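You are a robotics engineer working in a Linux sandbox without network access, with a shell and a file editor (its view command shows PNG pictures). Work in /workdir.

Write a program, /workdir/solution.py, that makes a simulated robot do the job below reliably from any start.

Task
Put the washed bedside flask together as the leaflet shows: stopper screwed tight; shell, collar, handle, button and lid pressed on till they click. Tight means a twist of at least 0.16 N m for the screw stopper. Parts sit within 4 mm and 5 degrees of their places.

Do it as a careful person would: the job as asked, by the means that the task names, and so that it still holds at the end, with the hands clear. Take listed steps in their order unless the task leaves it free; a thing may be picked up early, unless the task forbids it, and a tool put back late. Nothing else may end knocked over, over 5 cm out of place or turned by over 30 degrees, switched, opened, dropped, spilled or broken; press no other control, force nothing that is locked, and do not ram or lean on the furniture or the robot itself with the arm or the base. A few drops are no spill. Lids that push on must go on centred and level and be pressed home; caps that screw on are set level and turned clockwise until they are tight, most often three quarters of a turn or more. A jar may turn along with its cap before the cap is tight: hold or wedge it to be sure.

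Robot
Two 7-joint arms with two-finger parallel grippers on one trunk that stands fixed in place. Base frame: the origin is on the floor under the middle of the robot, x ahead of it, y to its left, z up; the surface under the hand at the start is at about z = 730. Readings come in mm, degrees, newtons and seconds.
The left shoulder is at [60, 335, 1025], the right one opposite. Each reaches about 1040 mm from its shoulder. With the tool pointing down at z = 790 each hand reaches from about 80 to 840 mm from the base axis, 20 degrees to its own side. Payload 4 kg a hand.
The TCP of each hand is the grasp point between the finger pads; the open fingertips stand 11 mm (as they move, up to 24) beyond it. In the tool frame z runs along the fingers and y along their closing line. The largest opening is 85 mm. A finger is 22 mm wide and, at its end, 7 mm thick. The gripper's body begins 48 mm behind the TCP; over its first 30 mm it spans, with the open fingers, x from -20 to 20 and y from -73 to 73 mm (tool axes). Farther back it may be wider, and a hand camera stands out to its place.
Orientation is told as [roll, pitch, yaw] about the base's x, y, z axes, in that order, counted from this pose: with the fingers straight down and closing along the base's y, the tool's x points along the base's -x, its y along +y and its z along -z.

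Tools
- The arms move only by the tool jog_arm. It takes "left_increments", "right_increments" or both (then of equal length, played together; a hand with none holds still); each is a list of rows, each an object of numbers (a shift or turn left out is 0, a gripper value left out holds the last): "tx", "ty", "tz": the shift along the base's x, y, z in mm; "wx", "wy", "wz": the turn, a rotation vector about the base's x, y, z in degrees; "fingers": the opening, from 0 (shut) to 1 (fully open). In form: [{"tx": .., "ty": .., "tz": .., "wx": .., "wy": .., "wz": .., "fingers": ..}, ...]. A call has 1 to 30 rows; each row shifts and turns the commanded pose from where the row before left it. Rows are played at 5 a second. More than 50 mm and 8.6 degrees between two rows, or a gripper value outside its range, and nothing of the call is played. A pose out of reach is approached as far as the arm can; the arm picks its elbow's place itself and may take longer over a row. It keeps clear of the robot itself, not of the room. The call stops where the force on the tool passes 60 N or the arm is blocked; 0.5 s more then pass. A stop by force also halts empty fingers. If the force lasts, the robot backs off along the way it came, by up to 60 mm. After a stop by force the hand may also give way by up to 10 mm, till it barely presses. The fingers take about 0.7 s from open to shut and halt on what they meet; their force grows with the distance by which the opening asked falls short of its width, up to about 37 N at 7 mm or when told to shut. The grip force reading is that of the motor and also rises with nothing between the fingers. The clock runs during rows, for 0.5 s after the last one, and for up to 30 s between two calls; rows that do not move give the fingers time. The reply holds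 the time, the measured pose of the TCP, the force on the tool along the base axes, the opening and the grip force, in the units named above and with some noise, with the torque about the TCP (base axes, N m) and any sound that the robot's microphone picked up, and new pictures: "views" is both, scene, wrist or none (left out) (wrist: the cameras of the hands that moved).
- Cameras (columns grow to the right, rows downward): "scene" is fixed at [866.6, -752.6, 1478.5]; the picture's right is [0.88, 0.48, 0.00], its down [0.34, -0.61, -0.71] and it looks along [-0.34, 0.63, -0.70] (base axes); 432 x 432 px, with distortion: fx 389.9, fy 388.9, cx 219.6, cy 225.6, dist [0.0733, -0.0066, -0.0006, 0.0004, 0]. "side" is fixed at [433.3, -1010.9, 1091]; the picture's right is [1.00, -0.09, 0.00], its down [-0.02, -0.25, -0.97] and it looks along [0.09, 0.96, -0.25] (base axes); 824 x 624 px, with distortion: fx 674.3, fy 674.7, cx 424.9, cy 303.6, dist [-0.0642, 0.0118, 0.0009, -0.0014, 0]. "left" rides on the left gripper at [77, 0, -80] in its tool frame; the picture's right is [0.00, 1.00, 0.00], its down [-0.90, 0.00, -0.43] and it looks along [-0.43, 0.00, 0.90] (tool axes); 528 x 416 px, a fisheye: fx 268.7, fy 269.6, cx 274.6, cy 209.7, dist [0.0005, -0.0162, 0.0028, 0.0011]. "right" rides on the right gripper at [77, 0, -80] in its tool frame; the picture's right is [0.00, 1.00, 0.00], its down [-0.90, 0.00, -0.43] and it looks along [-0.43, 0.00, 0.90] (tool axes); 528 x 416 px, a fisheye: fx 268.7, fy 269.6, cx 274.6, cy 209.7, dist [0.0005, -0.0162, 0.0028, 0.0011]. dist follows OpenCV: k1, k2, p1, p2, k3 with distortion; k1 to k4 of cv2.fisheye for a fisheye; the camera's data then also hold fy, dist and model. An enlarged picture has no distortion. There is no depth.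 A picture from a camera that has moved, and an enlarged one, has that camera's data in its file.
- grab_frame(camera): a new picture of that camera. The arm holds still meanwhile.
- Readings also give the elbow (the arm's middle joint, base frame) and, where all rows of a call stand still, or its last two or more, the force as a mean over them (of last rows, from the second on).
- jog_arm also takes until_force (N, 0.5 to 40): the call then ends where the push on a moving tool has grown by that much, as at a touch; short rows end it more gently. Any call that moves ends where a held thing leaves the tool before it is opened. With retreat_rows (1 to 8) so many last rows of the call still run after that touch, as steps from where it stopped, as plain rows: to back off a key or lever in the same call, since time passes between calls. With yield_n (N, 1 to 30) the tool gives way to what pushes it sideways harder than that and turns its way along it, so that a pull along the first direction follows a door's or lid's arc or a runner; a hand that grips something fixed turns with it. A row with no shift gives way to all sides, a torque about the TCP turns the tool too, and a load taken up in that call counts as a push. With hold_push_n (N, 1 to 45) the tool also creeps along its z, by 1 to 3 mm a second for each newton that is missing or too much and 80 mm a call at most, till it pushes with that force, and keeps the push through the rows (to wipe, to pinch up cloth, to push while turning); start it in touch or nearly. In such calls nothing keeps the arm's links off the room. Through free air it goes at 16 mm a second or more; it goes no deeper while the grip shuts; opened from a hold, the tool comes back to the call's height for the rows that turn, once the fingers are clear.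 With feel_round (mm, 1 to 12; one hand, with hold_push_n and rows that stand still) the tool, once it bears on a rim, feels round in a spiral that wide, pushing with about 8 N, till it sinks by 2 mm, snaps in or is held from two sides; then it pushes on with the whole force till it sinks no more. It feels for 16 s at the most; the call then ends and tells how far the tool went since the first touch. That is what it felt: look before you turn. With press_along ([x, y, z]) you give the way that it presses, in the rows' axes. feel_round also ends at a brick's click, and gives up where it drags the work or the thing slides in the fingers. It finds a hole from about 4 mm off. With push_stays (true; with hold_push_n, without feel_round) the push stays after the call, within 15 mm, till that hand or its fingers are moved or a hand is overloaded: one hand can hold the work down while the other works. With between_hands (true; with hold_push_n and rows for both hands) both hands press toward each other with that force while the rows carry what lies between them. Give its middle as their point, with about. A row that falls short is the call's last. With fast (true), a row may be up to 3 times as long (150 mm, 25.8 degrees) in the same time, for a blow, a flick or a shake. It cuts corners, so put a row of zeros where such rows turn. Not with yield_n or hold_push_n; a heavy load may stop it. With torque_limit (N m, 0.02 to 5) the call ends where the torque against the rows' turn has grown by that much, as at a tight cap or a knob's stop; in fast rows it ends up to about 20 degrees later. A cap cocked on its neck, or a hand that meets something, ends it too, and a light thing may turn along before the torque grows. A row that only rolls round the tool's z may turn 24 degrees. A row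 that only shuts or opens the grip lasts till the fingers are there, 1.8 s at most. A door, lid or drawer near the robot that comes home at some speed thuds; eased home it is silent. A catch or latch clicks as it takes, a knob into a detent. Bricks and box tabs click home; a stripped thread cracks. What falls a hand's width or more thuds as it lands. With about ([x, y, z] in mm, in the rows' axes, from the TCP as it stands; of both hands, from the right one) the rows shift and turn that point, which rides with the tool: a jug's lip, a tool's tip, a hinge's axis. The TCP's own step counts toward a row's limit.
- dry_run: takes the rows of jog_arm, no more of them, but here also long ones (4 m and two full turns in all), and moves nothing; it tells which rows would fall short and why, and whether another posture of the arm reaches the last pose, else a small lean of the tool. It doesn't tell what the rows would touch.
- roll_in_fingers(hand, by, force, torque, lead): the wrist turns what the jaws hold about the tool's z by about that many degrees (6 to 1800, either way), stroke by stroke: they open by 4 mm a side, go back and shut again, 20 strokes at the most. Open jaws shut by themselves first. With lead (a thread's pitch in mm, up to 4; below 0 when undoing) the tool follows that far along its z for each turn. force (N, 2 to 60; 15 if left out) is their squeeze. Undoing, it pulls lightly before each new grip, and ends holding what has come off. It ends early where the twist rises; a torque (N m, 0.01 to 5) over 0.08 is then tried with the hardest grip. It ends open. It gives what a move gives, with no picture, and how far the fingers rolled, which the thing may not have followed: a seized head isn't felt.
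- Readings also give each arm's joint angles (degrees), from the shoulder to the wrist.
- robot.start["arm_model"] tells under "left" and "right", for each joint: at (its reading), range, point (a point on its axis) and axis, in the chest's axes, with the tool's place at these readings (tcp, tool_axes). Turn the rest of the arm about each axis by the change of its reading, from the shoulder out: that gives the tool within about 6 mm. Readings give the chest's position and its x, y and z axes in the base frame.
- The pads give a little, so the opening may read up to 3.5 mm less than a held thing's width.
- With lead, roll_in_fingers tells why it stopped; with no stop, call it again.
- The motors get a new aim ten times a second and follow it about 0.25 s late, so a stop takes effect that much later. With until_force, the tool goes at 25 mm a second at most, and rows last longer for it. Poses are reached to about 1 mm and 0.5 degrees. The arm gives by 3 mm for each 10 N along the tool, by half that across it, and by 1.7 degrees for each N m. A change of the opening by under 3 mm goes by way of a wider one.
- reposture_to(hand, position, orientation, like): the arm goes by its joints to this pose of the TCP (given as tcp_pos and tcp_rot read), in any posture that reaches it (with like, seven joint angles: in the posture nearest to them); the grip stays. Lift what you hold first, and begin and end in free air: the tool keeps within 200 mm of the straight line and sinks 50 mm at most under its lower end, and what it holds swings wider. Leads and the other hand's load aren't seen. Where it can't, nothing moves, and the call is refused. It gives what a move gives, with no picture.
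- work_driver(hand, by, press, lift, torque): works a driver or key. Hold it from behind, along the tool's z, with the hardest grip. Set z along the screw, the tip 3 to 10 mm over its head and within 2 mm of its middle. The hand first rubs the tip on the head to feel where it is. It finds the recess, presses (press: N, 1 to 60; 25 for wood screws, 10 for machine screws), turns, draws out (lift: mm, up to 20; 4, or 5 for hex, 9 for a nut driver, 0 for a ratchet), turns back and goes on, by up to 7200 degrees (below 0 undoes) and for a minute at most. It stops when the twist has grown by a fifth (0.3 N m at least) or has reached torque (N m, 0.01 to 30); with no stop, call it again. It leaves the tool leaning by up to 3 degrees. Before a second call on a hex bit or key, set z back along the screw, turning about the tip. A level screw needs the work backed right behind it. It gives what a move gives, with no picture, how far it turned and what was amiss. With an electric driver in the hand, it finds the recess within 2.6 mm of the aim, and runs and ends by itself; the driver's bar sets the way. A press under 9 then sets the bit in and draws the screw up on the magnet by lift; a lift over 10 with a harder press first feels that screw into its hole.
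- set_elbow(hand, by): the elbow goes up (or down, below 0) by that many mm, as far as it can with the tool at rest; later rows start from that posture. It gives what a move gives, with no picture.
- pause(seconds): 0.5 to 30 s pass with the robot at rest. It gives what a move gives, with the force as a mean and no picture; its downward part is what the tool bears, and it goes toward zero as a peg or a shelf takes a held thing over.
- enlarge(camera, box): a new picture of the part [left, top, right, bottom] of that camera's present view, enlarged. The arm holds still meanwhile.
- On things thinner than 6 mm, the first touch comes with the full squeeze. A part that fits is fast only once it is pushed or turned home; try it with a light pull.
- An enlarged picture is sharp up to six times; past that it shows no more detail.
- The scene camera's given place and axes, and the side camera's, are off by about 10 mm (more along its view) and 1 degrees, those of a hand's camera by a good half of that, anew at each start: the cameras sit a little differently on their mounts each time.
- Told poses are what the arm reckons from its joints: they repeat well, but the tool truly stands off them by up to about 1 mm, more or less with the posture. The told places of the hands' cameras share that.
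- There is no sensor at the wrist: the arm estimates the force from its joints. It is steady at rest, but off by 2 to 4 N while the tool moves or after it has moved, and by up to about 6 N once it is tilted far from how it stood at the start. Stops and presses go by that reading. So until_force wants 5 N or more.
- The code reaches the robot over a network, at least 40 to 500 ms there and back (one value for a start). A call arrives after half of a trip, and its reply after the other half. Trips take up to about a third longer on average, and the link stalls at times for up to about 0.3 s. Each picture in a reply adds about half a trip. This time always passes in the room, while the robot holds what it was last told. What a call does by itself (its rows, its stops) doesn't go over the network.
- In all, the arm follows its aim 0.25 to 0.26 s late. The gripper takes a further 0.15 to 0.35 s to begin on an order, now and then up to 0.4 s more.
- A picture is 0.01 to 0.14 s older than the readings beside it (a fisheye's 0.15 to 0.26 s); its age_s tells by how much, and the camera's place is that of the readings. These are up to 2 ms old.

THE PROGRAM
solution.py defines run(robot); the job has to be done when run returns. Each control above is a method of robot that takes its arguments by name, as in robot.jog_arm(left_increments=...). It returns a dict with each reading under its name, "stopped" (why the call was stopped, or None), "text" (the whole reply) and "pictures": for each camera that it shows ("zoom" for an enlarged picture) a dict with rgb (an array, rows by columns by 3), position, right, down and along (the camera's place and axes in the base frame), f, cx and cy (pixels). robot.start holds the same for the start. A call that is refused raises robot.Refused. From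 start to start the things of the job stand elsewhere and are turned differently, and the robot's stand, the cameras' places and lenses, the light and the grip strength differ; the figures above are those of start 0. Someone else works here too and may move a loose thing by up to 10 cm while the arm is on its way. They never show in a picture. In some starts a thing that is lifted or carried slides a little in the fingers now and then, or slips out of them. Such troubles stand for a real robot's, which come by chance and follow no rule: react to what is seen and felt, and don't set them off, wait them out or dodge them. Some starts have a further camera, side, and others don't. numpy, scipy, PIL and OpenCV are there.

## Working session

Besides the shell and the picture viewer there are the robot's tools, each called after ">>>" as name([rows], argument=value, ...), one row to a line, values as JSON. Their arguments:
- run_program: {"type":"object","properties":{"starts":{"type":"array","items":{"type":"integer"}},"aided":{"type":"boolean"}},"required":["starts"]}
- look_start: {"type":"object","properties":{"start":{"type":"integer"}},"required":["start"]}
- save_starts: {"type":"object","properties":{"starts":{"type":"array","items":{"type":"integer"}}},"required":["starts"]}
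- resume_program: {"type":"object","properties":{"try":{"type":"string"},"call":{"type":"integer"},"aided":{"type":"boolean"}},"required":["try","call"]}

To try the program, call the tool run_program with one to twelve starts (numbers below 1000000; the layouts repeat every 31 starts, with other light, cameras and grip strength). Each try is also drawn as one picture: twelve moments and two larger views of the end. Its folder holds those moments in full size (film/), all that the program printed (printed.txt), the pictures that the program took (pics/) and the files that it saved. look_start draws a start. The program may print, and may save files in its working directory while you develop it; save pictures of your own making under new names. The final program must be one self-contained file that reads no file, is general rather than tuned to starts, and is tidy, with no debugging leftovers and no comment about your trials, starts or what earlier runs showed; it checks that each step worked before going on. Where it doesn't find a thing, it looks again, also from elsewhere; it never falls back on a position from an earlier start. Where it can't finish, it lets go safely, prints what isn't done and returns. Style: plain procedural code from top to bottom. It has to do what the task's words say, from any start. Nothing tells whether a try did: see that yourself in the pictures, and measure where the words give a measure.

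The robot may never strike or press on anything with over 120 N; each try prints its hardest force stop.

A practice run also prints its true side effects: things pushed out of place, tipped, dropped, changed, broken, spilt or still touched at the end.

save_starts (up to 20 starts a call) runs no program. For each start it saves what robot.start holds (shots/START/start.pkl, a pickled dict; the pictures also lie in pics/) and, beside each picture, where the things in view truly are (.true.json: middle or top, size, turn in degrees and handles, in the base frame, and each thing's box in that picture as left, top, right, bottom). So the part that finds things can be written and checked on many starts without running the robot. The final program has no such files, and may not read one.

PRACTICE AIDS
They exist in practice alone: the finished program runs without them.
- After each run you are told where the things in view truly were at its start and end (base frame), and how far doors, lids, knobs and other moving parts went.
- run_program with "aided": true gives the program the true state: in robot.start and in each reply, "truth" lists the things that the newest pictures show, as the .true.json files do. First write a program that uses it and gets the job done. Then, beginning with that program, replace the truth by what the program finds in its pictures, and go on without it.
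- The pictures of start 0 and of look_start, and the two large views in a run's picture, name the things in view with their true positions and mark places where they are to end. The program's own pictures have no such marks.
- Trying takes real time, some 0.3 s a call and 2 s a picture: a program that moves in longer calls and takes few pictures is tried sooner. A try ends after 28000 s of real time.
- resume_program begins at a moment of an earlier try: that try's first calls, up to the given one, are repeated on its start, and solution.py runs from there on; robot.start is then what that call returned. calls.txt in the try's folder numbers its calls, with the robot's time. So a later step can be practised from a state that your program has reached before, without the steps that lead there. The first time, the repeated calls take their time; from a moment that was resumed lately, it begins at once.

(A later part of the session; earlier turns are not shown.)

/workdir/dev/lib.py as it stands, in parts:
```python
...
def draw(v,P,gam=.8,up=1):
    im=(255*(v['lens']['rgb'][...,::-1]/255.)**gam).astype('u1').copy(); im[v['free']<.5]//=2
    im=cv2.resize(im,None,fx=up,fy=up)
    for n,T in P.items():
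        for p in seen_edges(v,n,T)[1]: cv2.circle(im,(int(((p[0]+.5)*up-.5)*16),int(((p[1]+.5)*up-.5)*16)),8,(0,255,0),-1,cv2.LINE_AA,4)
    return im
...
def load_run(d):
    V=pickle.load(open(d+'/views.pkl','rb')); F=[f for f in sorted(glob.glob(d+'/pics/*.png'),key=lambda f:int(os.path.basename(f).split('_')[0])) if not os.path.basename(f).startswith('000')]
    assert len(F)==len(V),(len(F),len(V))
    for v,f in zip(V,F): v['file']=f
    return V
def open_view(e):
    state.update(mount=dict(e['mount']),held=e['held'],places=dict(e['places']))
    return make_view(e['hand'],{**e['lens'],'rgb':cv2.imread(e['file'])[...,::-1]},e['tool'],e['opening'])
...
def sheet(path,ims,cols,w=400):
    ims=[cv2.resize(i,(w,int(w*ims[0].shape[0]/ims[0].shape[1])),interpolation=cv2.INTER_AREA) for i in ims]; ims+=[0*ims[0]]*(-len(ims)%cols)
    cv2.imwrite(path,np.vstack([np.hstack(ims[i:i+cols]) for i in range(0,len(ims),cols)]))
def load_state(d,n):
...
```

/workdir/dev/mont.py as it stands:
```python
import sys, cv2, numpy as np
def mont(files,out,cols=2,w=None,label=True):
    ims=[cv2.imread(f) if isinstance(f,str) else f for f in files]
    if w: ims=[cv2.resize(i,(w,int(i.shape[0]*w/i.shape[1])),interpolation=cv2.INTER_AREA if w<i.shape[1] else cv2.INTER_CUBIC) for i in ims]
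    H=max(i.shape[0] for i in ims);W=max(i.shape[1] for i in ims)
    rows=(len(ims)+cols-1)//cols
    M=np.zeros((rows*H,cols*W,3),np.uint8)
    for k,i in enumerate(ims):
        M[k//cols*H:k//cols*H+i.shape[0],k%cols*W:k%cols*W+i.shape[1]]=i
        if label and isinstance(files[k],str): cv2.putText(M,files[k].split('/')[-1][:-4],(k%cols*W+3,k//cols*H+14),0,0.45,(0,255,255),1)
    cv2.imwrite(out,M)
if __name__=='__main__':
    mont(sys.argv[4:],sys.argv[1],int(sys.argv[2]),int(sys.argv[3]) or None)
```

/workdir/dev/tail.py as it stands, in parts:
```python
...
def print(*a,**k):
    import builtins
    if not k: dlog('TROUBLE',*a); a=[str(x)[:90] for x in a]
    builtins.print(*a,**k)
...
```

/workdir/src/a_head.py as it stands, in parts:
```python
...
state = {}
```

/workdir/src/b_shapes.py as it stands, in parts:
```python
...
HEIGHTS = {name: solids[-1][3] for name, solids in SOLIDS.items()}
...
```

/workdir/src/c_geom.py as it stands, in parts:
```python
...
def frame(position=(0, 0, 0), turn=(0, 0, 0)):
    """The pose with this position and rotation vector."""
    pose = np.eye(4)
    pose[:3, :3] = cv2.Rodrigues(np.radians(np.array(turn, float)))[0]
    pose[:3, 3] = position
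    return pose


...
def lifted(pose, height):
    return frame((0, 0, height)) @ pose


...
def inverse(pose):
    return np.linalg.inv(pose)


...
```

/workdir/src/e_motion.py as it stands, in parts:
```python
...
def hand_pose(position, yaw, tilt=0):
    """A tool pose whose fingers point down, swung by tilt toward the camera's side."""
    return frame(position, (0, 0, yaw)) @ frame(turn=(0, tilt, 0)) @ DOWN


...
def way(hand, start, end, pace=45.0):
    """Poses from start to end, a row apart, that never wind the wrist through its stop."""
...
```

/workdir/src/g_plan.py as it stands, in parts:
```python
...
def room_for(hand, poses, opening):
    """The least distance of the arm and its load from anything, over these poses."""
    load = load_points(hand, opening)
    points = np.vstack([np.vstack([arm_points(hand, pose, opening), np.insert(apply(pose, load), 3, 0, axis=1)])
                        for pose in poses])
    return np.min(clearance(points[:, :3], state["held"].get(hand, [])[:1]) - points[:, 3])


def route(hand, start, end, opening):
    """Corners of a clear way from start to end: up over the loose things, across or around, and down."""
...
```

>>> run_program(starts=[10,11,12,13,14,15,16,17], aided=true)

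```text
start 10: the program ran to its end; ended at 766 s after 337 calls; force stops 0; side effects: none; picture: runs/027_start10/film.png
truly, at the start (base frame, mm): flask foot middle [514.0, -17.0, 741.0], turned -18.0 degrees; rubber cushion middle [537.0, -168.0, 742.0], turned 56.0 degrees; glass liner middle [651.0, 78.0, 811.0], turned 36.0 degrees; cork spacer middle [663.0, -106.0, 740.0], turned -146.0 degrees; neck seal middle [318.0, 51.0, 737.0], turned 95.0 degrees; tea strainer middle [580.0, 181.0, 764.0], turned -122.0 degrees; steel shell middle [406.0, 111.0, 805.0], turned -75.0 degrees; spout collar middle [754.0, -25.0, 762.0], turned -116.0 degrees; flask handle middle [906.0, -102.0, 788.0], turned -84.0 degrees; screw stopper middle [674.0, -257.0, 747.0], turned -2.0 degrees; pour button middle [604.0, -210.0, 741.0], turned -10.0 degrees; steel lid middle [757.0, -198.0, 753.0], turned 160.0 degrees; leaflet middle [785.0, 265.0, 863.0], turned -55.0 degrees
truly, at the end (base frame, mm): flask foot middle [508.0, -16.0, 741.0], turned -16.0 degrees; rubber cushion middle [508.0, -15.0, 754.0], turned 72.0 degrees; glass liner middle [508.0, -17.0, 847.0], turned 23.0 degrees; cork spacer middle [508.0, -16.0, 897.0], turned -129.0 degrees; neck seal middle [508.0, -16.0, 925.0], turned 82.0 degrees; tea strainer middle [508.0, -16.0, 922.0], turned -138.0 degrees; steel shell middle [508.0, -16.0, 817.0], turned -89.0 degrees; spout collar middle [507.0, -19.0, 914.0], turned -103.0 degrees; flask handle middle [494.0, -77.0, 865.0], turned -103.0 degrees; screw stopper middle [508.0, -16.0, 955.0], turned -153.0 degrees; pour button middle [508.0, -16.0, 973.0], turned 5.0 degrees; steel lid middle [508.0, -16.0, 970.0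], turned -170.0 degrees; door lever middle [609.0, 695.0, 1021.0], turned to -0.0 degrees (shut 0.0, open 40.0); room light switch rocker middle [838.0, 414.0, 1243.0], turned to 7.0 degrees (shut -7.0, open 7.0)
truly, parts that move: room light switch rocker turns from -7 (shut) to 7 (open) degrees: 7 at the start, 7 to 7 on the way, 7 at the end; door lever turns from 0 (shut) to 40 (open) degrees: -0 at the start, -0 to -0 on the way, -0 at the end
handle: it is turned differently
handle: it is turned differently
handle: it is turned differently
handle: it is turned differently
handle: it has slid in the fingers
turned 513.0
The flask is put together.

start 11: the program ran to its end; ended at 1128 s after 497 calls; force stops 0; side effects: none; picture: runs/027_start11/film.png
truly, at the start (base frame, mm): flask foot middle [335.0, 75.0, 741.0], turned 77.0 degrees; rubber cushion middle [245.0, -127.0, 742.0], turned 52.0 degrees; glass liner middle [511.0, 172.0, 811.0], turned 107.0 degrees; cork spacer middle [608.0, 324.0, 740.0], turned 154.0 degrees; neck seal middle [255.0, 292.0, 737.0], turned -75.0 degrees; tea strainer middle [273.0, 177.0, 764.0], turned -65.0 degrees; steel shell middle [419.0, 270.0, 805.0], turned 79.0 degrees; spout collar middle [507.0, 45.0, 762.0], turned 29.0 degrees; flask handle middle [385.0, -47.0, 788.0], turned -65.0 degrees; screw stopper middle [524.0, -288.0, 747.0], turned -179.0 degrees; pour button middle [306.0, -6.0, 741.0], turned 150.0 degrees; steel lid middle [343.0, -202.0, 753.0], turned -73.0 degrees; leaflet middle [736.0, 7.0, 863.0], turned -100.0 degrees; shampoo bottle middle [440.0, -405.0, 794.0], turned -85.0 degrees; shower gel bottle middle [310.0, -400.0, 794.0], turned -87.0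 degrees
truly, at the end (base frame, mm): flask foot middle [342.0, 106.0, 769.0], turned 2.0 degrees; rubber cushion middle [344.0, 119.0, 769.0], turned 9.0 degrees; glass liner middle [362.0, 211.0, 771.0], turned -1.0 degrees; cork spacer middle [373.0, 270.0, 774.0], turned 166.0 degrees; neck seal middle [377.0, 287.0, 775.0], turned -45.0 degrees; tea strainer middle [376.0, 283.0, 774.0], turned -24.0 degrees; steel shell middle [356.0, 180.0, 772.0], turned -9.0 degrees; spout collar middle [375.0, 275.0, 779.0], turned -42.0 degrees; flask handle middle [368.0, 224.0, 836.0], turned -43.0 degrees; screw stopper middle [382.0, 316.0, 777.0], turned -9.0 degrees; pour button middle [302.0, -11.0, 741.0], turned 147.0 degrees; steel lid middle [343.0, -202.0, 753.0], turned -73.0 degrees; shampoo bottle middle [440.0, -405.0, 794.0], turned -85.0 degrees; conditioner bottle middle [315.0, -490.0, 794.0], turned -96.0 degrees; shower gel bottle middle [310.0, -400.0, 794.0], turned -87.0 degrees; drip dish middle [535.0, -465.0, 739.0], turned -88.0 degrees
truly, parts that move: room light switch rocker turns from -7 (shut) to 7 (open) degrees: 7 at the start, 7 to 7 on the way, 7 at the end
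turned 496.0
button: the flask is not where it stood
button: the flask is not where it stood
button: the flask is not where it stood
button: the flask is not where it stood
button: the flask is not where it stood
button: the flask is not where it stood
button: the flask is not where it stood
button: it has slid in the fingers
Not done: fit the button, fit the lid, fasten the lid

start 12: the program ran to its end; ended at 713 s after 339 calls; force stops 0; side effects: none; picture: runs/027_start12/film.png
truly, at the start (base frame, mm): flask foot middle [519.0, 62.0, 741.0], turned 158.0 degrees; rubber cushion middle [746.0, -263.0, 742.0], turned 153.0 degrees; glass liner middle [484.0, 206.0, 811.0], turned -163.0 degrees; cork spacer middle [654.0, -124.0, 740.0], turned -34.0 degrees; neck seal middle [411.0, 29.0, 737.0], turned 1.0 degrees; tea strainer middle [603.0, -184.0, 764.0], turned -124.0 degrees; steel shell middle [598.0, -31.0, 805.0], turned 48.0 degrees; spout collar middle [757.0, -46.0, 762.0], turned 145.0 degrees; flask handle middle [945.0, -158.0, 788.0], turned 43.0 degrees; screw stopper middle [661.0, -317.0, 747.0], turned -176.0 degrees; pour button middle [531.0, -180.0, 741.0], turned -13.0 degrees; steel lid middle [828.0, -335.0, 753.0], turned -70.0 degrees; leaflet middle [884.0, 146.0, 863.0], turned -46.0 degrees
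truly, at the end (base frame, mm): flask foot middle [518.0, 63.0, 741.0], turned 158.0 degrees; rubber cushion middle [518.0, 63.0, 754.0], turned -171.0 degrees; glass liner middle [518.0, 64.0, 847.0], turned -178.0 degrees; cork spacer middle [518.0, 64.0, 897.0], turned -19.0 degrees; neck seal middle [518.0, 64.0, 925.0], turned 2.0 degrees; tea strainer middle [517.0, 63.0, 922.0], turned -95.0 degrees; steel shell middle [518.0, 63.0, 817.0], turned 63.0 degrees; spout collar middle [517.0, 67.0, 914.0], turned 105.0 degrees; flask handle middle [501.0, 124.0, 865.0], turned 106.0 degrees; screw stopper middle [518.0, 63.0, 955.0], turned 49.0 degrees; pour button middle [518.0, 63.0, 973.0], turned 17.0 degrees; steel lid middle [518.0, 63.0, 970.0], turned -25.0 degrees
cushion: it is not where it was
turned 495.0
The flask is put together.

start 13: the program ran to its end; ended at 724 s after 332 calls; force stops 0; side effects: none; picture: runs/027_start13/film.png
truly, at the start (base frame, mm): flask foot middle [557.0, 42.0, 741.0], turned 123.0 degrees; rubber cushion middle [555.0, -160.0, 742.0], turned -79.0 degrees; glass liner middle [609.0, 215.0, 811.0], turned 81.0 degrees; cork spacer middle [398.0, 186.0, 740.0], turned -148.0 degrees; neck seal middle [315.0, 128.0, 737.0], turned 42.0 degrees; tea strainer middle [430.0, 83.0, 764.0], turned -5.0 degrees; steel shell middle [503.0, 264.0, 805.0], turned -47.0 degrees; spout collar middle [647.0, -70.0, 762.0], turned 91.0 degrees; flask handle middle [710.0, -160.0, 788.0], turned 49.0 degrees; screw stopper middle [730.0, -2.0, 747.0], turned -30.0 degrees; pour button middle [689.0, 91.0, 741.0], turned 12.0 degrees; steel lid middle [854.0, -230.0, 753.0], turned -168.0 degrees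; leaflet middle [819.0, 308.0, 863.0], turned -52.0 degrees; room light switch rocker middle [838.0, 485.0, 1243.0], turned to 7.0 degrees (shut -7.0, open 7.0)
truly, at the end (base frame, mm): flask foot middle [558.0, 42.0, 741.0], turned 122.0 degrees; rubber cushion middle [559.0, 42.0, 754.0], turned -65.0 degrees; glass liner middle [557.0, 42.0, 847.0], turned 65.0 degrees; cork spacer middle [558.0, 42.0, 897.0], turned -164.0 degrees; neck seal middle [558.0, 42.0, 925.0], turned 11.0 degrees; tea strainer middle [558.0, 42.0, 922.0], turned -6.0 degrees; steel shell middle [558.0, 42.0, 817.0], turned -62.0 degrees; spout collar middle [557.0, 46.0, 914.0], turned 104.0 degrees; flask handle middle [543.0, 103.0, 865.0], turned 104.0 degrees; screw stopper middle [558.0, 42.0, 955.0], turned 148.0 degrees; pour button middle [558.0, 42.0, 973.0], turned -3.0 degrees; steel lid middle [558.0, 42.0, 971.0], turned -138.0 degrees; door lever middle [609.0, 766.0, 1021.0], turned to -0.0 degrees (shut 0.0, open 40.0); room light switch rocker middle [838.0, 485.0, 1243.0], turned to 7.0 degrees (shut -7.0, open 7.0)
truly, parts that move: room light switch rocker turns from -7 (shut) to 7 (open) degrees: 7 at the start, 7 to 7 on the way, 7 at the end; door lever turns from 0 (shut) to 40 (open) degrees: -0 at the start, -0 to -0 on the way, -0 at the end
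stopper: the flask is not where it stood
stopper: it has slid in the fingers
turned 541.0
lid: it has slid in the fingers
The flask is put together.

start 14: the program ran to its end; ended at 647 s after 262 calls; force stops 0; side effects: none; picture: runs/027_start14/film.png
truly, at the start (base frame, mm): flask foot middle [505.0, -50.0, 741.0], turned -90.0 degrees; rubber cushion middle [429.0, -44.0, 742.0], turned 89.0 degrees; glass liner middle [641.0, 95.0, 811.0], turned -10.0 degrees; cork spacer middle [531.0, 141.0, 740.0], turned 174.0 degrees; neck seal middle [423.0, 133.0, 737.0], turned -170.0 degrees; tea strainer middle [558.0, 60.0, 764.0], turned 128.0 degrees; steel shell middle [602.0, -187.0, 805.0], turned -42.0 degrees; spout collar middle [629.0, -43.0, 762.0], turned -93.0 degrees; flask handle middle [354.0, -40.0, 788.0], turned 162.0 degrees; screw stopper middle [342.0, 53.0, 747.0], turned 12.0 degrees; pour button middle [442.0, -213.0, 741.0], turned -7.0 degrees; steel lid middle [406.0, -304.0, 753.0], turned 16.0 degrees; shampoo bottle middle [540.0, -505.0, 794.0], turned -85.0 degrees; shower gel bottle middle [410.0, -500.0, 794.0], turned -87.0 degrees; leaflet middle [845.0, 18.0, 863.0], turned -97.0 degrees
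truly, at the end (base frame, mm): flask foot middle [505.0, -50.0, 741.0], turned -90.0 degrees; rubber cushion middle [505.0, -50.0, 754.0], turned 85.0 degrees; glass liner middle [649.0, 92.0, 811.0], turned -1.0 degrees; cork spacer middle [531.0, 141.0, 740.0], turned 174.0 degrees; neck seal middle [423.0, 133.0, 737.0], turned -170.0 degrees; tea strainer middle [558.0, 60.0, 764.0], turned 128.0 degrees; steel shell middle [505.0, -50.0, 817.0], turned -27.0 degrees; spout collar middle [629.0, -43.0, 762.0], turned -93.0 degrees; flask handle middle [354.0, -40.0, 788.0], turned 162.0 degrees; screw stopper middle [342.0, 53.0, 747.0], turned 12.0 degrees; pour button middle [442.0, -213.0, 741.0], turned -7.0 degrees; steel lid middle [406.0, -304.0, 753.0], turned 16.0 degrees; shower gel bottle middle [410.0, -500.0, 794.0], turned -87.0 degrees; shampoo bottle middle [540.0, -505.0, 794.0], turned -85.0 degrees; conditioner bottle middle [415.0, -590.0, 794.0], turned -96.0 degrees; drip dish middle [635.0, -565.0, 739.0], turned -88.0 degrees
liner: it is not where it was
liner: it has slid in the fingers
liner: it has slid in the fingers
liner: stopped in row 7 (left hand): the held thing left the tool; the commanded pose is n
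liner: the liner is nowhere to be seen
liner: it has slid in the fingers
liner: it has slid in the fingers
liner: it is not where it was
Not done: fit the liner, fit the spacer, fit the seal, fit the collar, fasten the collar,

start 15: the program ran to its end; ended at 876 s after 393 calls; force stops 0; side effects: none; picture: runs/027_start15/film.png
truly, at the start (base frame, mm): flask foot middle [601.0, -170.0, 741.0], turned -147.0 degrees; rubber cushion middle [424.0, 174.0, 742.0], turned -118.0 degrees; glass liner middle [490.0, -100.0, 811.0], turned -14.0 degrees; cork spacer middle [374.0, 32.0, 740.0], turned 31.0 degrees; neck seal middle [537.0, 132.0, 737.0], turned 32.0 degrees; tea strainer middle [565.0, 53.0, 764.0], turned 147.0 degrees; steel shell middle [501.0, 234.0, 805.0], turned 142.0 degrees; spout collar middle [676.0, -13.0, 762.0], turned 132.0 degrees; flask handle middle [755.0, 46.0, 788.0], turned -89.0 degrees; screw stopper middle [478.0, 78.0, 747.0], turned -137.0 degrees; pour button middle [774.0, -166.0, 741.0], turned -107.0 degrees; steel lid middle [782.0, -348.0, 753.0], turned -56.0 degrees; leaflet middle [801.0, 236.0, 863.0], turned -37.0 degrees
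truly, at the end (base frame, mm): flask foot middle [602.0, -171.0, 741.0], turned -148.0 degrees; rubber cushion middle [603.0, -171.0, 754.0], turned -149.0 degrees; glass liner middle [602.0, -172.0, 847.0], turned -30.0 degrees; cork spacer middle [602.0, -172.0, 897.0], turned -1.0 degrees; neck seal middle [602.0, -171.0, 925.0], turned 0.0 degrees; tea strainer middle [602.0, -171.0, 922.0], turned 134.0 degrees; steel shell middle [602.0, -171.0, 817.0], turned 96.0 degrees; spout collar middle [601.0, -175.0, 914.0], turned -107.0 degrees; flask handle middle [584.0, -232.0, 865.0], turned -107.0 degrees; screw stopper middle [602.0, -171.0, 955.0], turned 12.0 degrees; pour button middle [602.0, -171.0, 973.0], turned -105.0 degrees; steel lid middle [602.0, -171.0, 970.0], turned -42.0 degrees; door lever middle [609.0, 695.0, 1021.0], turned to -0.0 degrees (shut 0.0, open 40.0)
truly, parts that move: door lever turns from 0 (shut) to 40 (open) degrees: -0 at the start, -0 to -0 on the way, -0 at the end
turned 571.0
button: it has slid in the fingers
button: it has slid in the fingers
button: it has slid in the fingers
button: it has slid in the fingers
The flask is put together.

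start 16: the program ran to its end; ended at 1027 s after 464 calls; force stops 0; side effects: vac button on the floor; picture: runs/027_start16/film.png
truly, at the start (base frame, mm): flask foot middle [625.0, 9.0, 741.0], turned -156.0 degrees; rubber cushion middle [388.0, -48.0, 742.0], turned -84.0 degrees; glass liner middle [563.0, 178.0, 811.0], turned 149.0 degrees; cork spacer middle [680.0, 97.0, 740.0], turned -46.0 degrees; neck seal middle [385.0, 125.0, 737.0], turned -36.0 degrees; tea strainer middle [445.0, -98.0, 764.0], turned 167.0 degrees; steel shell middle [487.0, 53.0, 805.0], turned 99.0 degrees; spout collar middle [850.0, -192.0, 762.0], turned -107.0 degrees; flask handle middle [595.0, -251.0, 788.0], turned -99.0 degrees; screw stopper middle [537.0, -133.0, 747.0], turned 127.0 degrees; pour button middle [520.0, -50.0, 741.0], turned -90.0 degrees; steel lid middle [649.0, -150.0, 753.0], turned 84.0 degrees; leaflet middle [847.0, 187.0, 863.0], turned -34.0 degrees
truly, at the end (base frame, mm): flask foot middle [602.0, -51.0, 741.0], turned -142.0 degrees; rubber cushion middle [602.0, -51.0, 754.0], turned -100.0 degrees; glass liner middle [602.0, -50.0, 847.0], turned 134.0 degrees; cork spacer middle [601.0, -51.0, 897.0], turned -30.0 degrees; neck seal middle [601.0, -50.0, 925.0], turned -66.0 degrees; tea strainer middle [602.0, -51.0, 922.0], turned 167.0 degrees; steel shell middle [602.0, -51.0, 817.0], turned 78.0 degrees; spout collar middle [601.0, -55.0, 914.0], turned -91.0 degrees; flask handle middle [601.0, -114.0, 865.0], turned -91.0 degrees; screw stopper middle [602.0, -51.0, 955.0], turned -38.0 degrees; pour button middle [352.0, -393.0, 10.0], turned -51.0 degrees; steel lid middle [649.0, -150.0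, 753.0], turned 84.0 degrees; door lever middle [609.0, 695.0, 1021.0], turned to -0.0 degrees (shut 0.0, open 40.0); room light switch rocker middle [838.0, 414.0, 1243.0], turned to 7.0 degrees (shut -7.0, open 7.0)
truly, parts that move: room light switch rocker turns from -7 (shut) to 7 (open) degrees: 7 at the start, 7 to 7 on the way, 7 at the end; door lever turns from 0 (shut) to 40 (open) degrees: -0 at the start, -0 to -0 on the way, -0 at the end
spacer: it is not where it was
turned 524.0
button: it is not where it was
button: stopped in row 12 (left hand): the held thing left the tool; the commanded pose is
button: the button is nowhere to be seen
button: the button is nowhere to be seen
button: the button is nowhere to be seen
button: the button is nowhere to be seen
button: the button is nowhere to be seen
button: the button is nowhere to be seen
Not done: fit the button, fit the lid, fasten the lid

start 17: the program ran to its end; ended at 684 s after 290 calls; force stops 0; side effects: none; picture: runs/027_start17/film.png
truly, at the start (base frame, mm): flask foot middle [713.0, -58.0, 741.0], turned -91.0 degrees; rubber cushion middle [553.0, -70.0, 742.0], turned -130.0 degrees; glass liner middle [655.0, 150.0, 811.0], turned 151.0 degrees; cork spacer middle [442.0, -7.0, 740.0], turned -88.0 degrees; neck seal middle [497.0, 123.0, 737.0], turned 67.0 degrees; tea strainer middle [837.0, -317.0, 764.0], turned -165.0 degrees; steel shell middle [597.0, 242.0, 805.0], turned 65.0 degrees; spout collar middle [865.0, -11.0, 762.0], turned 48.0 degrees; flask handle middle [592.0, 72.0, 788.0], turned -152.0 degrees; screw stopper middle [366.0, 47.0, 747.0], turned 41.0 degrees; pour button middle [509.0, -130.0, 741.0], turned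 94.0 degrees; steel lid middle [805.0, -185.0, 753.0], turned 27.0 degrees; leaflet middle [835.0, 289.0, 863.0], turned -52.0 degrees
truly, at the end (base frame, mm): flask foot middle [606.0, -157.0, 741.0], turned -91.0 degrees; rubber cushion middle [606.0, -157.0, 754.0], turned -145.0 degrees; glass liner middle [606.0, -158.0, 847.0], turned 121.0 degrees; cork spacer middle [606.0, -157.0, 897.0], turned -118.0 degrees; neck seal middle [606.0, -158.0, 925.0], turned 37.0 degrees; tea strainer middle [606.0, -157.0, 922.0], turned -150.0 degrees; steel shell middle [606.0, -157.0, 817.0], turned 35.0 degrees; spout collar middle [606.0, -161.0, 914.0], turned -76.0 degrees; flask handle middle [621.0, -219.0, 865.0], turned -75.0 degrees; screw stopper middle [606.0, -157.0, 955.0], turned -169.0 degrees; pour button middle [606.0, -157.0, 973.0], turned 94.0 degrees; steel lid middle [606.0, -157.0, 971.0], turned 27.0 degrees; door lever middle [644.0, 731.0, 1021.0], turned to -0.0 degrees (shut 0.0, open 40.0)
truly, parts that move: room light switch rocker turns from -7 (shut) to 7 (open) degrees: 7 at the start, 7 to 7 on the way, 7 at the end; door lever turns from 0 (shut) to 40 (open) degrees: -0 at the start, -0 to -0 on the way, -0 at the end
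turned 570.0
The flask is put together.
```

```bash
cd /workdir; for s in 10 11 12 13 15 16 17; do echo "== $s: $(grep pause runs/027_start$s/dev.txt | awk '{printf "%s/%s ", $5,$6}')"; done; n=$(grep -n "TROUBLE turned" runs/027_start11/dev.txt | head -1 | cut -d: -f1); sed -n "$((n-5)),$((n+16))p" runs/027_start11/dev.txt | sed -E 's/ +/ /g; s/; the commanded.*//' | cut -c1-200
```

```text
== 10: -1.12/0.67 -1.08/0.58 -1.17/0.67 -0.97/0.68 -0.33/0.11 -0.31/0.14 -0.32/0.14 -0.3/0.11 
== 11: 0.45/0.1 0.46/0.14 0.47/0.13 0.47/0.13 0.5/0.09 0.51/0.1 0.5/0.09 0.5/0.08 0.55/0.2 0.56/0.18 0.55/0.2 0.58/0.2 0.57/0.23 0.57/0.24 0.56/0.24 0.55/0.23 0.43/0.25 0.47/0.25 0.44/0.25 0.45/0.26 0.44/0.23 0.45/0.19 0.43/0.2 0.44/0.21 -0.58/1.11 -0.45/0.95 -0.49/1.12 -0.29/0.91 0.45/0.14 0.44/0.13 0.43/0.15 0.44/0.13 
== 12: 0.98/-1.19 1.04/-1.07 0.99/-1.01 0.9/-0.89 0.03/-0.21 0.02/-0.19 0.01/-0.21 0.02/-0.18 
== 13: 0.19/-0.93 0.22/-0.82 0.18/-0.74 0.0/-0.58 -0.17/-0.41 -0.18/-0.38 -0.19/-0.42 -0.21/-0.44 
== 15: -0.43/0.23 -0.27/0.06 -0.43/0.19 -0.42/0.07 -0.27/-0.01 -0.26/0.02 -0.29/0.03 -0.31/0.02 -0.94/0.59 -0.9/0.51 -0.61/0.2 -0.65/0.26 -0.42/-0.08 -0.49/-0.07 -0.52/-0.08 -0.57/-0.1 
== 16: -0.32/0.06 -0.31/0.04 -0.31/0.03 -0.29/0.05 -0.26/0.03 -0.27/0.01 -0.23/0.03 -0.25/0.02 -0.29/0.03 -0.28/0.04 -0.29/0.02 -0.27/0.03 -0.24/0.03 -0.21/0.04 -0.24/0.02 -0.24/0.0 -1.05/0.73 -1.2/0.72 -0.92/0.56 -0.77/0.51 -0.32/0.2 -0.32/0.22 -0.31/0.23 -0.32/0.23 
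== 17: -0.76/1.05 -0.68/1.02 -0.66/0.93 -0.75/1.06 0.1/0.22 0.12/0.22 0.17/0.24 0.15/0.26 
[264 510s] pause Tz 0.44 0.13 F [-0.9, 1.5, 1.7] [0.0, -1.2, 0.5] 496.0
[265 511s] jog r 4 [335.9, 75.7, 1022.4] [-0.1, 0.2, -144.9] F [-2.4, 0.1, -2.6] Tz 0.04 op 58.8 0.0 J [ 65 26 15 78 -7 77 -15]
[266 513s] jog l 3 [338.3, 81.8, 896.5] [1.4, -87.9, -112.2] F [-0.7, 1.7, 1.5] Tz 0.47 op 85.3 0.0 J [ -2 62 6 115 -65 94 0]
[267 514s] jog l 5 [361.8, 147.5, 899.3] [1.3, -87.8, -111.5] F [0.1, 1.1, 1.3] Tz 0.31 op 85.3 0.1 J [ -8 62 10 109 -58 100 -3]
[268 518s] jog l 15 [450.1, 450.0, 1060.6] [-0.1, -0.2, -107.9] F [0.8, 2.1, 0.8] Tz 0.07 op 85.3 0.0 J [ 10 15 37 89 -9 80 -45]
[268 518s] TROUBLE turned 496.0
[268 518s] ===== button
[268 518s] PLAN button 3.2 left tilt 50.0 goal [335.9 75.4 962.3] -15.0
[269 522s] jog r 15 [450.0, -450.0, 1060.0] [0.0, 0.2, 142.5] F [-1.4, 0.9, -3.1] Tz 0.11 op 58.8 0.1 J [ 19 16 48 89 -12 80 -7]
[270 528s] jog l 21 [293.3, -13.9, 800.9] [-0.1, 50.1, -149.9] F [1.0, 0.8, 0.2] Tz -0.08 op 37.2 0.1 J [ 80 53 -9 103 55 69 -159]
[271 528s] SIGHT button ok 0.64 [305.8 -6.7 730. ] moved [-0.2 -0.3 0. ] err [-0.2 -0.7 0. ] dyaw -0.0 tilt 0 z [730.0, 752.0]
[272 529s] jog l 3 [293.0, -13.9, 784.0] [-0.1, 50.1, -149.9] F [0.9, 0.8, 0.4] Tz -0.07 op 37.2 0.2 J [ 81 55 -9 102 56 68 -161]
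[273 531s] jog l 4 {'until_force': 10} [292.9, -14.0, 766.9] [-0.1, 50.1, -149.9] F [1.6, 0.8, 0.8] Tz -0.01 op 37.2 0.1 J [ 81 57 -8 102 56 67 -162]
[274 532s] jog l 3 [292.8, -13.9, 766.9] [-0.1, 50.1, -149.9] F [1.2, 0.9, 0.8] Tz -0.07 op 21.6 34.3 J [ 81 57 -8 102 56 67 -162]
[276 536s] jog l 14 [280.0, 60.3, 1035.1] [-0.4, 50.1, -165.3] F [0.4, 0.9, 0.3] Tz -0.11 op 21.6 34.5 J [ 78 13 -16 117 51 79 -133] heard: thud
[277 536s] GRIP button firm [0.64, 0.62, 0.65, 0.63, 0.66] d [0.3 0.2 0.4] -0.0 err [-0.1 -0.9 0.2] dyaw -0.0 tilt 1 z [998.0, 1021.0]
[278 536s] SIGHT stopper MISS 0.21 [321. 79.6 938.5] moved [-14.8 4.2 0. ] err [ -61. -236.4 178.5] dyaw 0.0 tilt 88 z [744.0, 810.0]
[278 536s] TROUBLE button: the flask is not where it stood
[279 541s] jog l 13 [292.9, -14.1, 797.0] [0.0, 50.1, -149.9] F [0.2, 0.2, 0.8] Tz -0.15 op 21.6 35.2 J [ 80 53 -10 103 55 69 -160]
[280 541s] GRIP button SLID [0.6, 0.64, 0.67, 0.7] d [12.1 0.3 -6.7] 12.0 err [ 0.8 -0.8 13.5] dyaw -0.0 tilt 1 z [760.0, 783.0]
[281 542s] jog l 4 [294.6, -12.7, 772.5] [-0.4, 38.0, -150.2] F [0.3, 1.3, 0.6] Tz -0.05 op 21.6 35.0 J [ 72 50 -12 107 55 58 -157]
[282 544s] jog l 14 {'until_force': 6} [294.5, -13.2, 770.8] [-0.4, 38.1, -150.3] F [0.1, 1.4, 1.6] Tz -0.09 op 21.6 34.4 J [ 73 50 -12 107 55 58 -157] stopped in row 5 (left hand): the force on the t
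```

View /workdir/runs/027_start11/film.png

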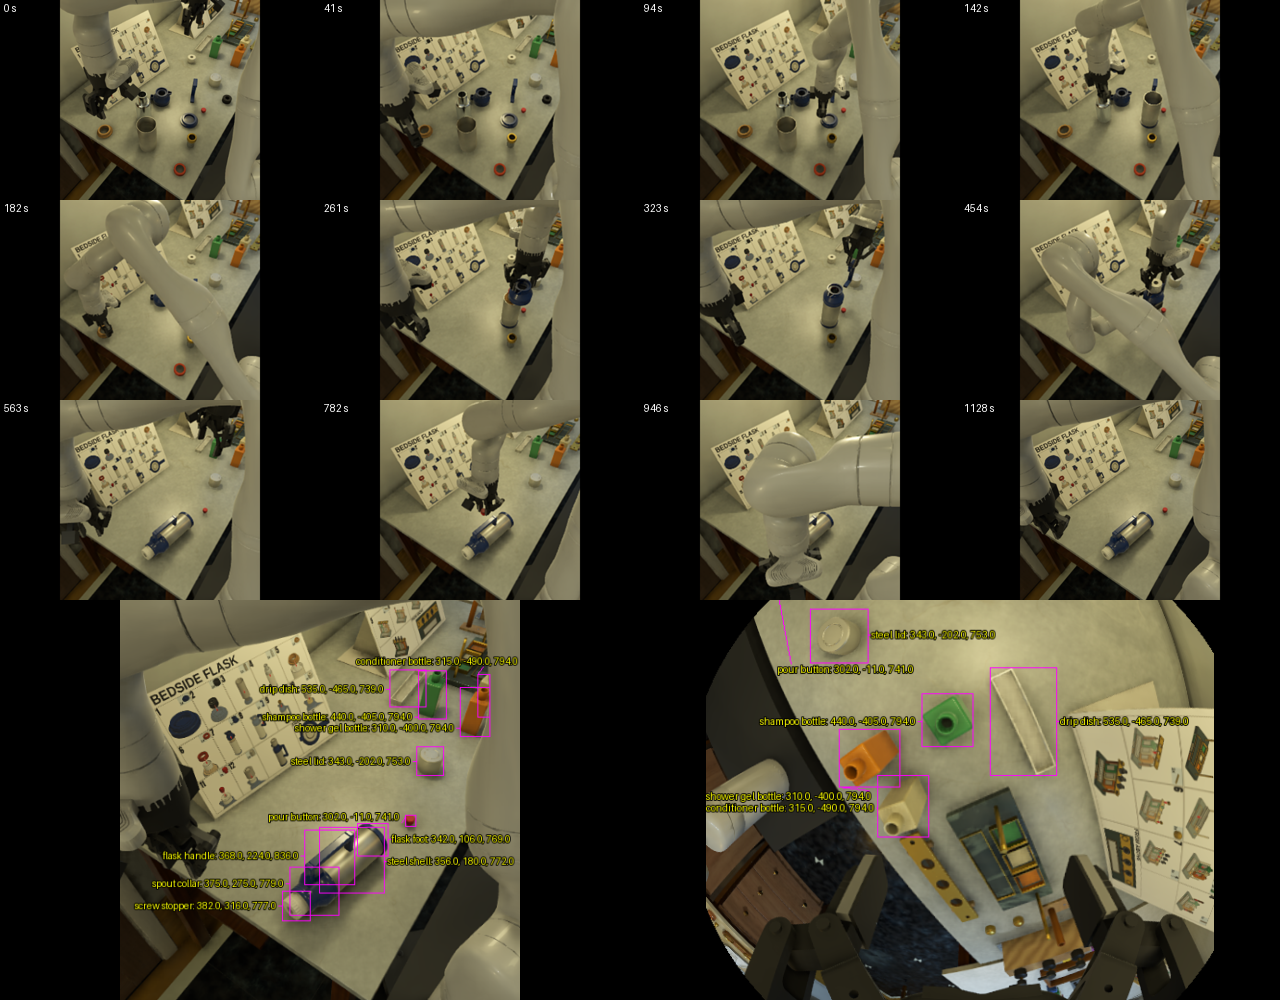

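```bash
cd /workdir && export OPENBLAS_NUM_THREADS=1 && cat > dev/q33.py <<'E'
exec(open('/workdir/dev/lib.py').read())
np.set_printoptions(precision=0)
load_state('027_start11',268); print({k:state['places'][k][:3,3] for k in('handle','collar','button')})
a=hand_pose((292.8,-13.9,766.9),-149.9,50.1)
print([round(room_for('left',[lifted(a,z)],22)) for z in range(30,260,15)])
g=inverse(a)@state['places']['button']; state['held']['left']=('button',g); b=hand_pose((280,60.3,1035.1),-165.3,50.1)
print([round(room_for('left',[lifted(a,z)],22)) for z in range(30,260,15)])
r=route('left',a,b,22); print([c[:3,3] for c in r]); print([round(room_for('left',[w],22)) for w in way('left',r[0],r[1],15)])
V=load_run('runs/027_start11')
for e in V:
    if 268<e['n']<279: print(e['n'],{k:(t['centre'],t['yaw'],t.get('tilt')) for k,t in e['truth'].items() if k in('handle','foot')})
E
python dev/q33.py; grep -n "jog\|pause" runs/027_start11/dev.txt | awk -F'[][ ]' '$2>=222 && $2<=262' | grep -v pause | sed -E 's/ +/ /g; s/; the commanded.*//; s/J \[[^]]*\]//' | cut -c1-190
```

```text
{'handle': array([336.,  12., 806.]), 'collar': array([336.,  75., 882.]), 'button': array([306.,  -6., 730.])}
[16, 6, 6, 6, 6, 6, 6, 6, 6, 6, 18, 25, 37, 46, 52, 61]
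[16, 6, 6, 6, 6, 6, 6, 6, 6, 6, 8, 9, 20, 34, 49, 55]
[array([ 293.,  -14., 1019.]), array([ 280.,   60., 1035.]), array([ 280.,   60., 1035.])]
[45, 37, 30, 26, 26, 27]
271 {'foot': ([336.0, 77.0, 741.0], 68.0, 0), 'handle': ([326.0, 15.0, 865.0], -99.0, 0)}
275 {'foot': ([336.0, 77.0, 741.0], 68.0, 0), 'handle': ([326.0, 15.0, 865.0], -99.0, 0)}
277 {'foot': ([342.0, 106.0, 769.0], 2.0, 88), 'handle': ([368.0, 224.0, 836.0], -43.0, 88)}
278 {'foot': ([342.0, 106.0, 769.0], 2.0, 88), 'handle': ([368.0, 224.0, 836.0], -43.0, 88)}
256:[222 430s] jog r 8 [335.8, 75.5, 982.9] [0.1, 0.1, -24.1] F [0.2, -0.2, -1.8] Tz 0.08 op 57.5 0.0 
257:[223 432s] jog r 3 [335.9, 75.5, 983.1] [0.1, 0.1, -24.1] F [0.0, 0.9, -0.8] Tz 0.09 op 45.6 35.1 
258:[224 437s] jog r 25 {'torque_limit': 0.24} [335.5, 75.4, 981.9] [0.0, 0.0, -120.5] F [0.0, 0.3, -1.0] Tz 0.04 op 45.6 34.2  stopped in row 14 (right hand): the torque grew by the amount 
259:[225 439s] jog r 9 [335.3, 75.4, 981.6] [0.0, 0.1, -147.0] F [1.2, -0.5, 0.3] Tz 0.19 op 45.6 33.9 
264:[230 445s] jog r 3 [335.3, 75.4, 981.7] [0.0, 0.1, -147.0] F [0.5, -0.3, 0.3] Tz 0.25 op 57.5 0.0 
269:[235 454s] jog r 18 [336.0, 75.6, 982.0] [-0.1, 0.0, -23.7] F [-1.5, 0.2, -0.7] Tz 0.2 op 57.5 0.1 
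270:[236 456s] jog r 3 [336.0, 75.5, 982.3] [-0.1, 0.0, -23.8] F [-0.2, -0.5, -1.0] Tz 0.14 op 45.1 34.9 
271:[237 463s] jog r 25 {'torque_limit': 0.24} [335.5, 75.7, 980.3] [-0.1, -0.1, 136.1] F [-0.7, 0.7, 2.2] Tz 0.0 op 45.1 34.3 
272:[238 465s] jog r 3 [335.9, 74.9, 979.1] [-0.1, -0.1, 136.1] F [0.8, 0.5, -1.5] Tz -0.03 op 58.4 0.0 
273:[239 471s] jog r 28 [336.0, 75.5, 979.2] [0.1, 0.1, -23.9] F [0.6, -1.5, -0.9] Tz 0.06 op 58.4 0.0 
274:[240 472s] jog r 3 [335.9, 75.6, 979.5] [0.2, 0.1, -23.9] F [-0.3, -2.0, -0.4] Tz 0.0 op 45.6 34.6 
275:[241 475s] jog r 25 {'torque_limit': 0.24} [335.8, 75.5, 978.9] [0.1, 0.1, -76.2] F [-0.4, -0.5, 0.9] Tz 0.15 op 45.6 34.4  stopped in row 7 (right hand): the torque grew by the amount a
276:[242 478s] jog r 9 [335.8, 75.5, 978.4] [0.1, 0.1, -103.0] F [0.6, -0.4, -1.1] Tz 0.26 op 45.6 34.6 
281:[247 484s] jog r 3 [335.8, 75.5, 978.4] [0.1, 0.1, -103.0] F [-0.9, 0.6, -0.2] Tz 0.23 op 58.8 0.0 
286:[252 491s] jog r 12 [335.7, 75.5, 978.6] [0.1, 0.1, -23.8] F [-1.7, -0.4, 0.0] Tz 0.13 op 58.8 0.0 
287:[253 493s] jog r 3 [335.8, 75.6, 978.8] [0.1, 0.1, -23.8] F [-1.0, 0.2, 0.1] Tz 0.18 op 45.6 34.7 
288:[254 497s] jog r 25 {'torque_limit': 0.24} [335.9, 75.8, 977.9] [0.1, 0.1, -118.6] F [-0.4, 0.5, 0.4] Tz -0.3 op 45.6 33.8  stopped in row 13 (right hand): the torque grew by the amount 
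289:[255 499s] jog r 9 [335.0, 75.7, 978.3] [-0.1, 0.2, -143.2] F [-2.8, 1.7, -1.5] Tz 1.04 op 45.6 34.4 
294:[260 505s] jog r 3 [336.0, 75.3, 977.1] [-0.1, 0.1, -144.9] F [-0.7, -1.3, 0.1] Tz 0.15 op 58.8 0.1 
```

```bash
cd /workdir && grep -v "jog\|set l\|set r\|FOUND\|pause" runs/027_start14/dev.txt | awk -F'[][ ]' '$2>=62' | sed -E 's/ +/ /g' | cut -c1-190 | head -70
```

```text
[63 137s] SIGHT liner MISS 0.26 [641.2 94.4 730. ] moved [-1.2 -0.4 0. ] err [ 0.2 -0.6 0.3] dyaw 0.0 tilt 0 z [730.0, 893.0]
[63 137s] TROUBLE liner: it is not where it was
[63 137s] ===== search liner
[69 147s] INSPECT liner 0.48 [641.4 94.8 811.3] axis [0. 0. 1.] [0.48, 0.13, 0.14] err [ 0.4 -0.2 0.3] dyaw 0.0 tilt 0 z [730.0, 893.0]
[75 158s] FITS liner [(642, 95, 1.0, 0.48), (781, -81, 0.0, 0.24), (775, -80, 0.0, 0.22), (790, 135, 0.0, 0.2)]
[82 198s] INSPECT liner 0.15 [758.9 -86. 811.3] axis [0. 0. 1.] [0.15, 0.13, 0.19] err [ 117.9 -181. 0.3] dyaw 0.0 tilt 0 z [730.0, 893.0]
[88 208s] INSPECT liner 0.15 [759.9 -86.2 811.3] axis [0. 0. 1.] [0.15, 0.15, 0.17] err [ 118.9 -181.2 0.3] dyaw 0.0 tilt 0 z [730.0, 893.0]
[112 252s] FITS liner [(642, 95, 1.0, 0.43), (921, -645, 0.0, 0.28), (835, -662, 0.0, 0.23), (785, -637, 0.0, 0.23)]
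[112 252s] INSPECT liner 0.00 [ 920.9 -645.3 761.8] axis [ 0. -1. 0.] [] err [ 279.9 -740.3 -49.2] dyaw -0.0 tilt 0 z [730.0, 893.0]
[112 252s] INSPECT liner 0.00 [ 834.7 -662.1 761.8] axis [ 0.9 -0.5 0. ] [] err [ 193.7 -757.1 -49.2] dyaw -0.0 tilt 0 z [730.0, 893.0]
[112 252s] INSPECT liner 0.00 [ 784.9 -636.9 761.8] axis [ 0.9 -0.4 0. ] [] err [ 143.9 -731.9 -49.2] dyaw -0.0 tilt 0 z [730.0, 893.0]
[112 252s] ===== liner
[112 252s] PLAN liner 0.7 left tilt 10.0 goal [505.6 -51. 766. ] -15.0
[115 289s] SIGHT liner ok 0.53 [641.8 94.3 730. ] moved [ 0.4 -0.4 0. ] err [ 0.8 -0.7 0.3] dyaw 0.0 tilt 0 z [730.0, 893.0]
[121 299s] GRIP liner SLID [0.36, 0.66, 0.29, 0.37] d [ 0.4 -0.5 -3.1] 0.1 err [0.2 0.3 2.7] dyaw 0.0 tilt 0 z [918.0, 1081.0]
[121 299s] TROUBLE liner: it has slid in the fingers
[123 302s] GRIP liner SLID [0.46, 0.65, 0.37, 0.33] d [ 1.1 -0.4 -2.6] 0.4 err [1.2 0.8 5.4] dyaw 0.0 tilt 0 z [757.0, 920.0]
[128 312s] ===== liner
[128 312s] PLAN liner 0.3 left tilt 10.0 goal [505.6 -51. 766. ] -15.0
[130 314s] SIGHT liner ok 0.41 [641.4 94.2 730. ] moved [-0.4 -0.1 0. ] err [0.4 0.2 0.3] dyaw 0.0 tilt 0 z [730.0, 893.0]
[136 324s] GRIP liner SLID [0.39, 0.62, 0.28, 0.45] d [ 0.4 -0.2 -1.9] 0.3 err [0.8 0.2 2.6] dyaw 0.0 tilt 0 z [918.0, 1081.0]
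[136 324s] TROUBLE liner: it has slid in the fingers
[138 327s] GRIP liner SLID [0.48, 0.6, 0.38, 0.44] d [ 0.5 -0.3 -2.3] 0.3 err [1.1 0.7 4.7] dyaw 0.0 tilt 0 z [758.0, 921.0]
[143 337s] ===== liner
[143 337s] PLAN liner 0.3 left tilt 10.0 goal [505.6 -51. 766. ] -15.0
[145 340s] SIGHT liner ok 0.53 [641.1 93.7 730. ] moved [-0.2 -0.5 0. ] err [ 1.1 -0.3 0.3] dyaw 0.0 tilt 0 z [730.0, 893.0]
[150 348s] TROUBLE liner: stopped in row 7 (left hand): the held thing left the tool; the commanded pose is now the measured one
[150 348s] ===== search liner
[156 358s] INSPECT liner 0.17 [644.7 94. 811.3] axis [0. 0. 1.] [0.17, 0.12, 0.12] err [-6.3 2. 0.3] dyaw 0.0 tilt 0 z [730.0, 893.0]
[162 369s] FITS liner [(652, 92, 1.0, 0.51), (782, -82, 0.0, 0.3), (784, -50, 0.0, 0.23), (771, -79, 0.0, 0.23)]
[170 411s] INSPECT liner 0.19 [770. -87.4 768. ] axis [-0.1 -1. 0.1] [0.1, 0.16, 0.19] err [ 119. -179.4 -43. ] dyaw -0.0 tilt 0 z [730.0, 893.0]
[176 421s] INSPECT liner 0.17 [770.9 -32.2 764.3] axis [-0.2 -1. -0. ] [0.09, 0.18, 0.18] err [ 119.9 -124.2 -46.7] dyaw 0.0 tilt 0 z [730.0, 893.0]
[199 467s] FITS liner [(652, 92, 1.0, 0.42), (920, -644, 0.0, 0.29), (920, -589, 0.0, 0.25), (785, -639, 0.0, 0.24)]
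[199 467s] INSPECT liner 0.00 [ 920.3 -643.8 761.8] axis [ 0. -1. 0.] [] err [ 269.3 -735.8 -49.2] dyaw -0.0 tilt 0 z [730.0, 893.0]
[199 467s] INSPECT liner 0.00 [ 919.9 -589.2 761.8] axis [ 0. -1. 0.] [] err [ 268.9 -681.2 -49.2] dyaw -0.0 tilt 0 z [730.0, 893.0]
[199 467s] INSPECT liner 0.00 [ 784.6 -639.4 761.8] axis [ 0.9 -0.5 0. ] [] err [ 133.6 -731.4 -49.2] dyaw -0.0 tilt 0 z [730.0, 893.0]
[199 467s] TROUBLE liner: the liner is nowhere to be seen
[199 467s] ===== liner
[199 467s] ===== search liner
[221 536s] FITS liner [(652, 92, 1.0, 0.44), (921, -645, 0.0, 0.29), (920, -574, 0.0, 0.24), (776, -634, 0.0, 0.23)]
[228 580s] INSPECT liner 0.46 [650.7 91.9 811.3] axis [0. 0. 1.] [0.46, 0.11, 0.12] err [-0.3 -0.1 0.3] dyaw 0.0 tilt 0 z [730.0, 893.0]
[229 585s] INSPECT liner 0.00 [ 920.7 -645. 761.8] axis [ 0. -1. 0.] [] err [ 269.7 -737. -49.2] dyaw -0.0 tilt 0 z [730.0, 893.0]
[229 585s] INSPECT liner 0.00 [ 920.1 -574.4 761.8] axis [ 0. -1. 0.] [] err [ 269.1 -666.4 -49.2] dyaw -0.0 tilt 0 z [730.0, 893.0]
[229 585s] INSPECT liner 0.00 [ 775.6 -634. 761.8] axis [ 0.9 -0.5 0. ] [] err [ 124.6 -726. -49.2] dyaw -0.0 tilt 0 z [730.0, 893.0]
[229 585s] PLAN liner 0.7 left tilt 10.0 goal [505.6 -51. 766. ] -15.0
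[231 590s] SIGHT liner ok 0.40 [650.3 92.2 730. ] moved [-0.4 0.3 0. ] err [-0.7 0.2 0.3] dyaw 0.0 tilt 0 z [730.0, 893.0]
[237 600s] GRIP liner SLID [0.53, 0.53, 0.41, 0.2] d [ 0.8 -0.1 -2.6] -0.4 err [ 0.8 -0. 2. ] dyaw 0.0 tilt 0 z [918.0, 1081.0]
[237 600s] TROUBLE liner: it has slid in the fingers
[239 604s] GRIP liner firm [0.42, 0.42, 0.44, 0.29, 0.38] d [-1. -0.8 -0.2] -0.0 err [0.2 0.7 2.5] dyaw 0.0 tilt 0 z [757.0, 921.0]
[244 615s] ===== liner
[244 615s] PLAN liner 0.3 left tilt 10.0 goal [505.6 -51. 766. ] -15.0
[246 617s] SIGHT liner ok 0.50 [651.6 91.2 730. ] moved [ 1.3 -1. 0. ] err [0.6 0.2 0.3] dyaw 0.0 tilt 0 z [730.0, 893.0]
[252 627s] GRIP liner SLID [0.53, 0.74, 0.4, 0.46] d [ 1.1 -0. -2.1] 0.5 err [ 0.3 -0.2 2. ] dyaw 0.0 tilt 0 z [918.0, 1081.0]
[252 627s] TROUBLE liner: it has slid in the fingers
[254 631s] GRIP liner SLID [0.36, 0.6, 0.38, 0.59] d [ 0.5 0.2 -2.4] 0.3 err [ 0.5 -0.3 4.8] dyaw 0.0 tilt 1 z [757.0, 921.0]
[259 642s] ===== liner
[259 642s] PLAN liner 0.3 left tilt 10.0 goal [505.6 -51. 766. ] -15.0
[261 644s] SIGHT liner MISS 0.29 [648.6 90.8 730. ] moved [-3.1 -0.5 0. ] err [-0.4 -1.2 0.3] dyaw 0.0 tilt 0 z [730.0, 893.0]
[261 644s] TROUBLE liner: it is not where it was
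[262 647s] TROUBLE Not done: fit the liner, fit the spacer, fit the seal, fit the collar, fasten the collar, fit the handle, fit the strainer, fit the stopper, fasten the stopper, fit the bu
[262 647s] END
```

```bash
cd /workdir && export OPENBLAS_NUM_THREADS=1 && cat >> dev/lib.py <<'E'
def true_pose_of(e,n):
    t=e['truth'][n]; return frame([*t['centre'][:2],t['centre'][2]-HEIGHTS[n]/2],[0,0,t['yaw']])@frame([-3.5*(n=='collar'),0,0])
def show(d,ns,out='v/a.png',cols=4,w=480,model=True):
    ims=[]
    for e in load_run('runs/'+d):
        if e['n'] in ns:
            v=open_view(e); im=draw(v,{e['name']:e['pose']} if model and e['name'] else {}); cv2.putText(im,str(e['n']),(5,25),0,.8,(0,0,255),2); ims.append(im)
    sheet(out,ims,cols,w)
E
python - <<'E'
exec(open('/workdir/dev/lib.py').read())
show('027_start14',[63,115,119,121,152,154,156,261])
E
```

```text
(no output)
```

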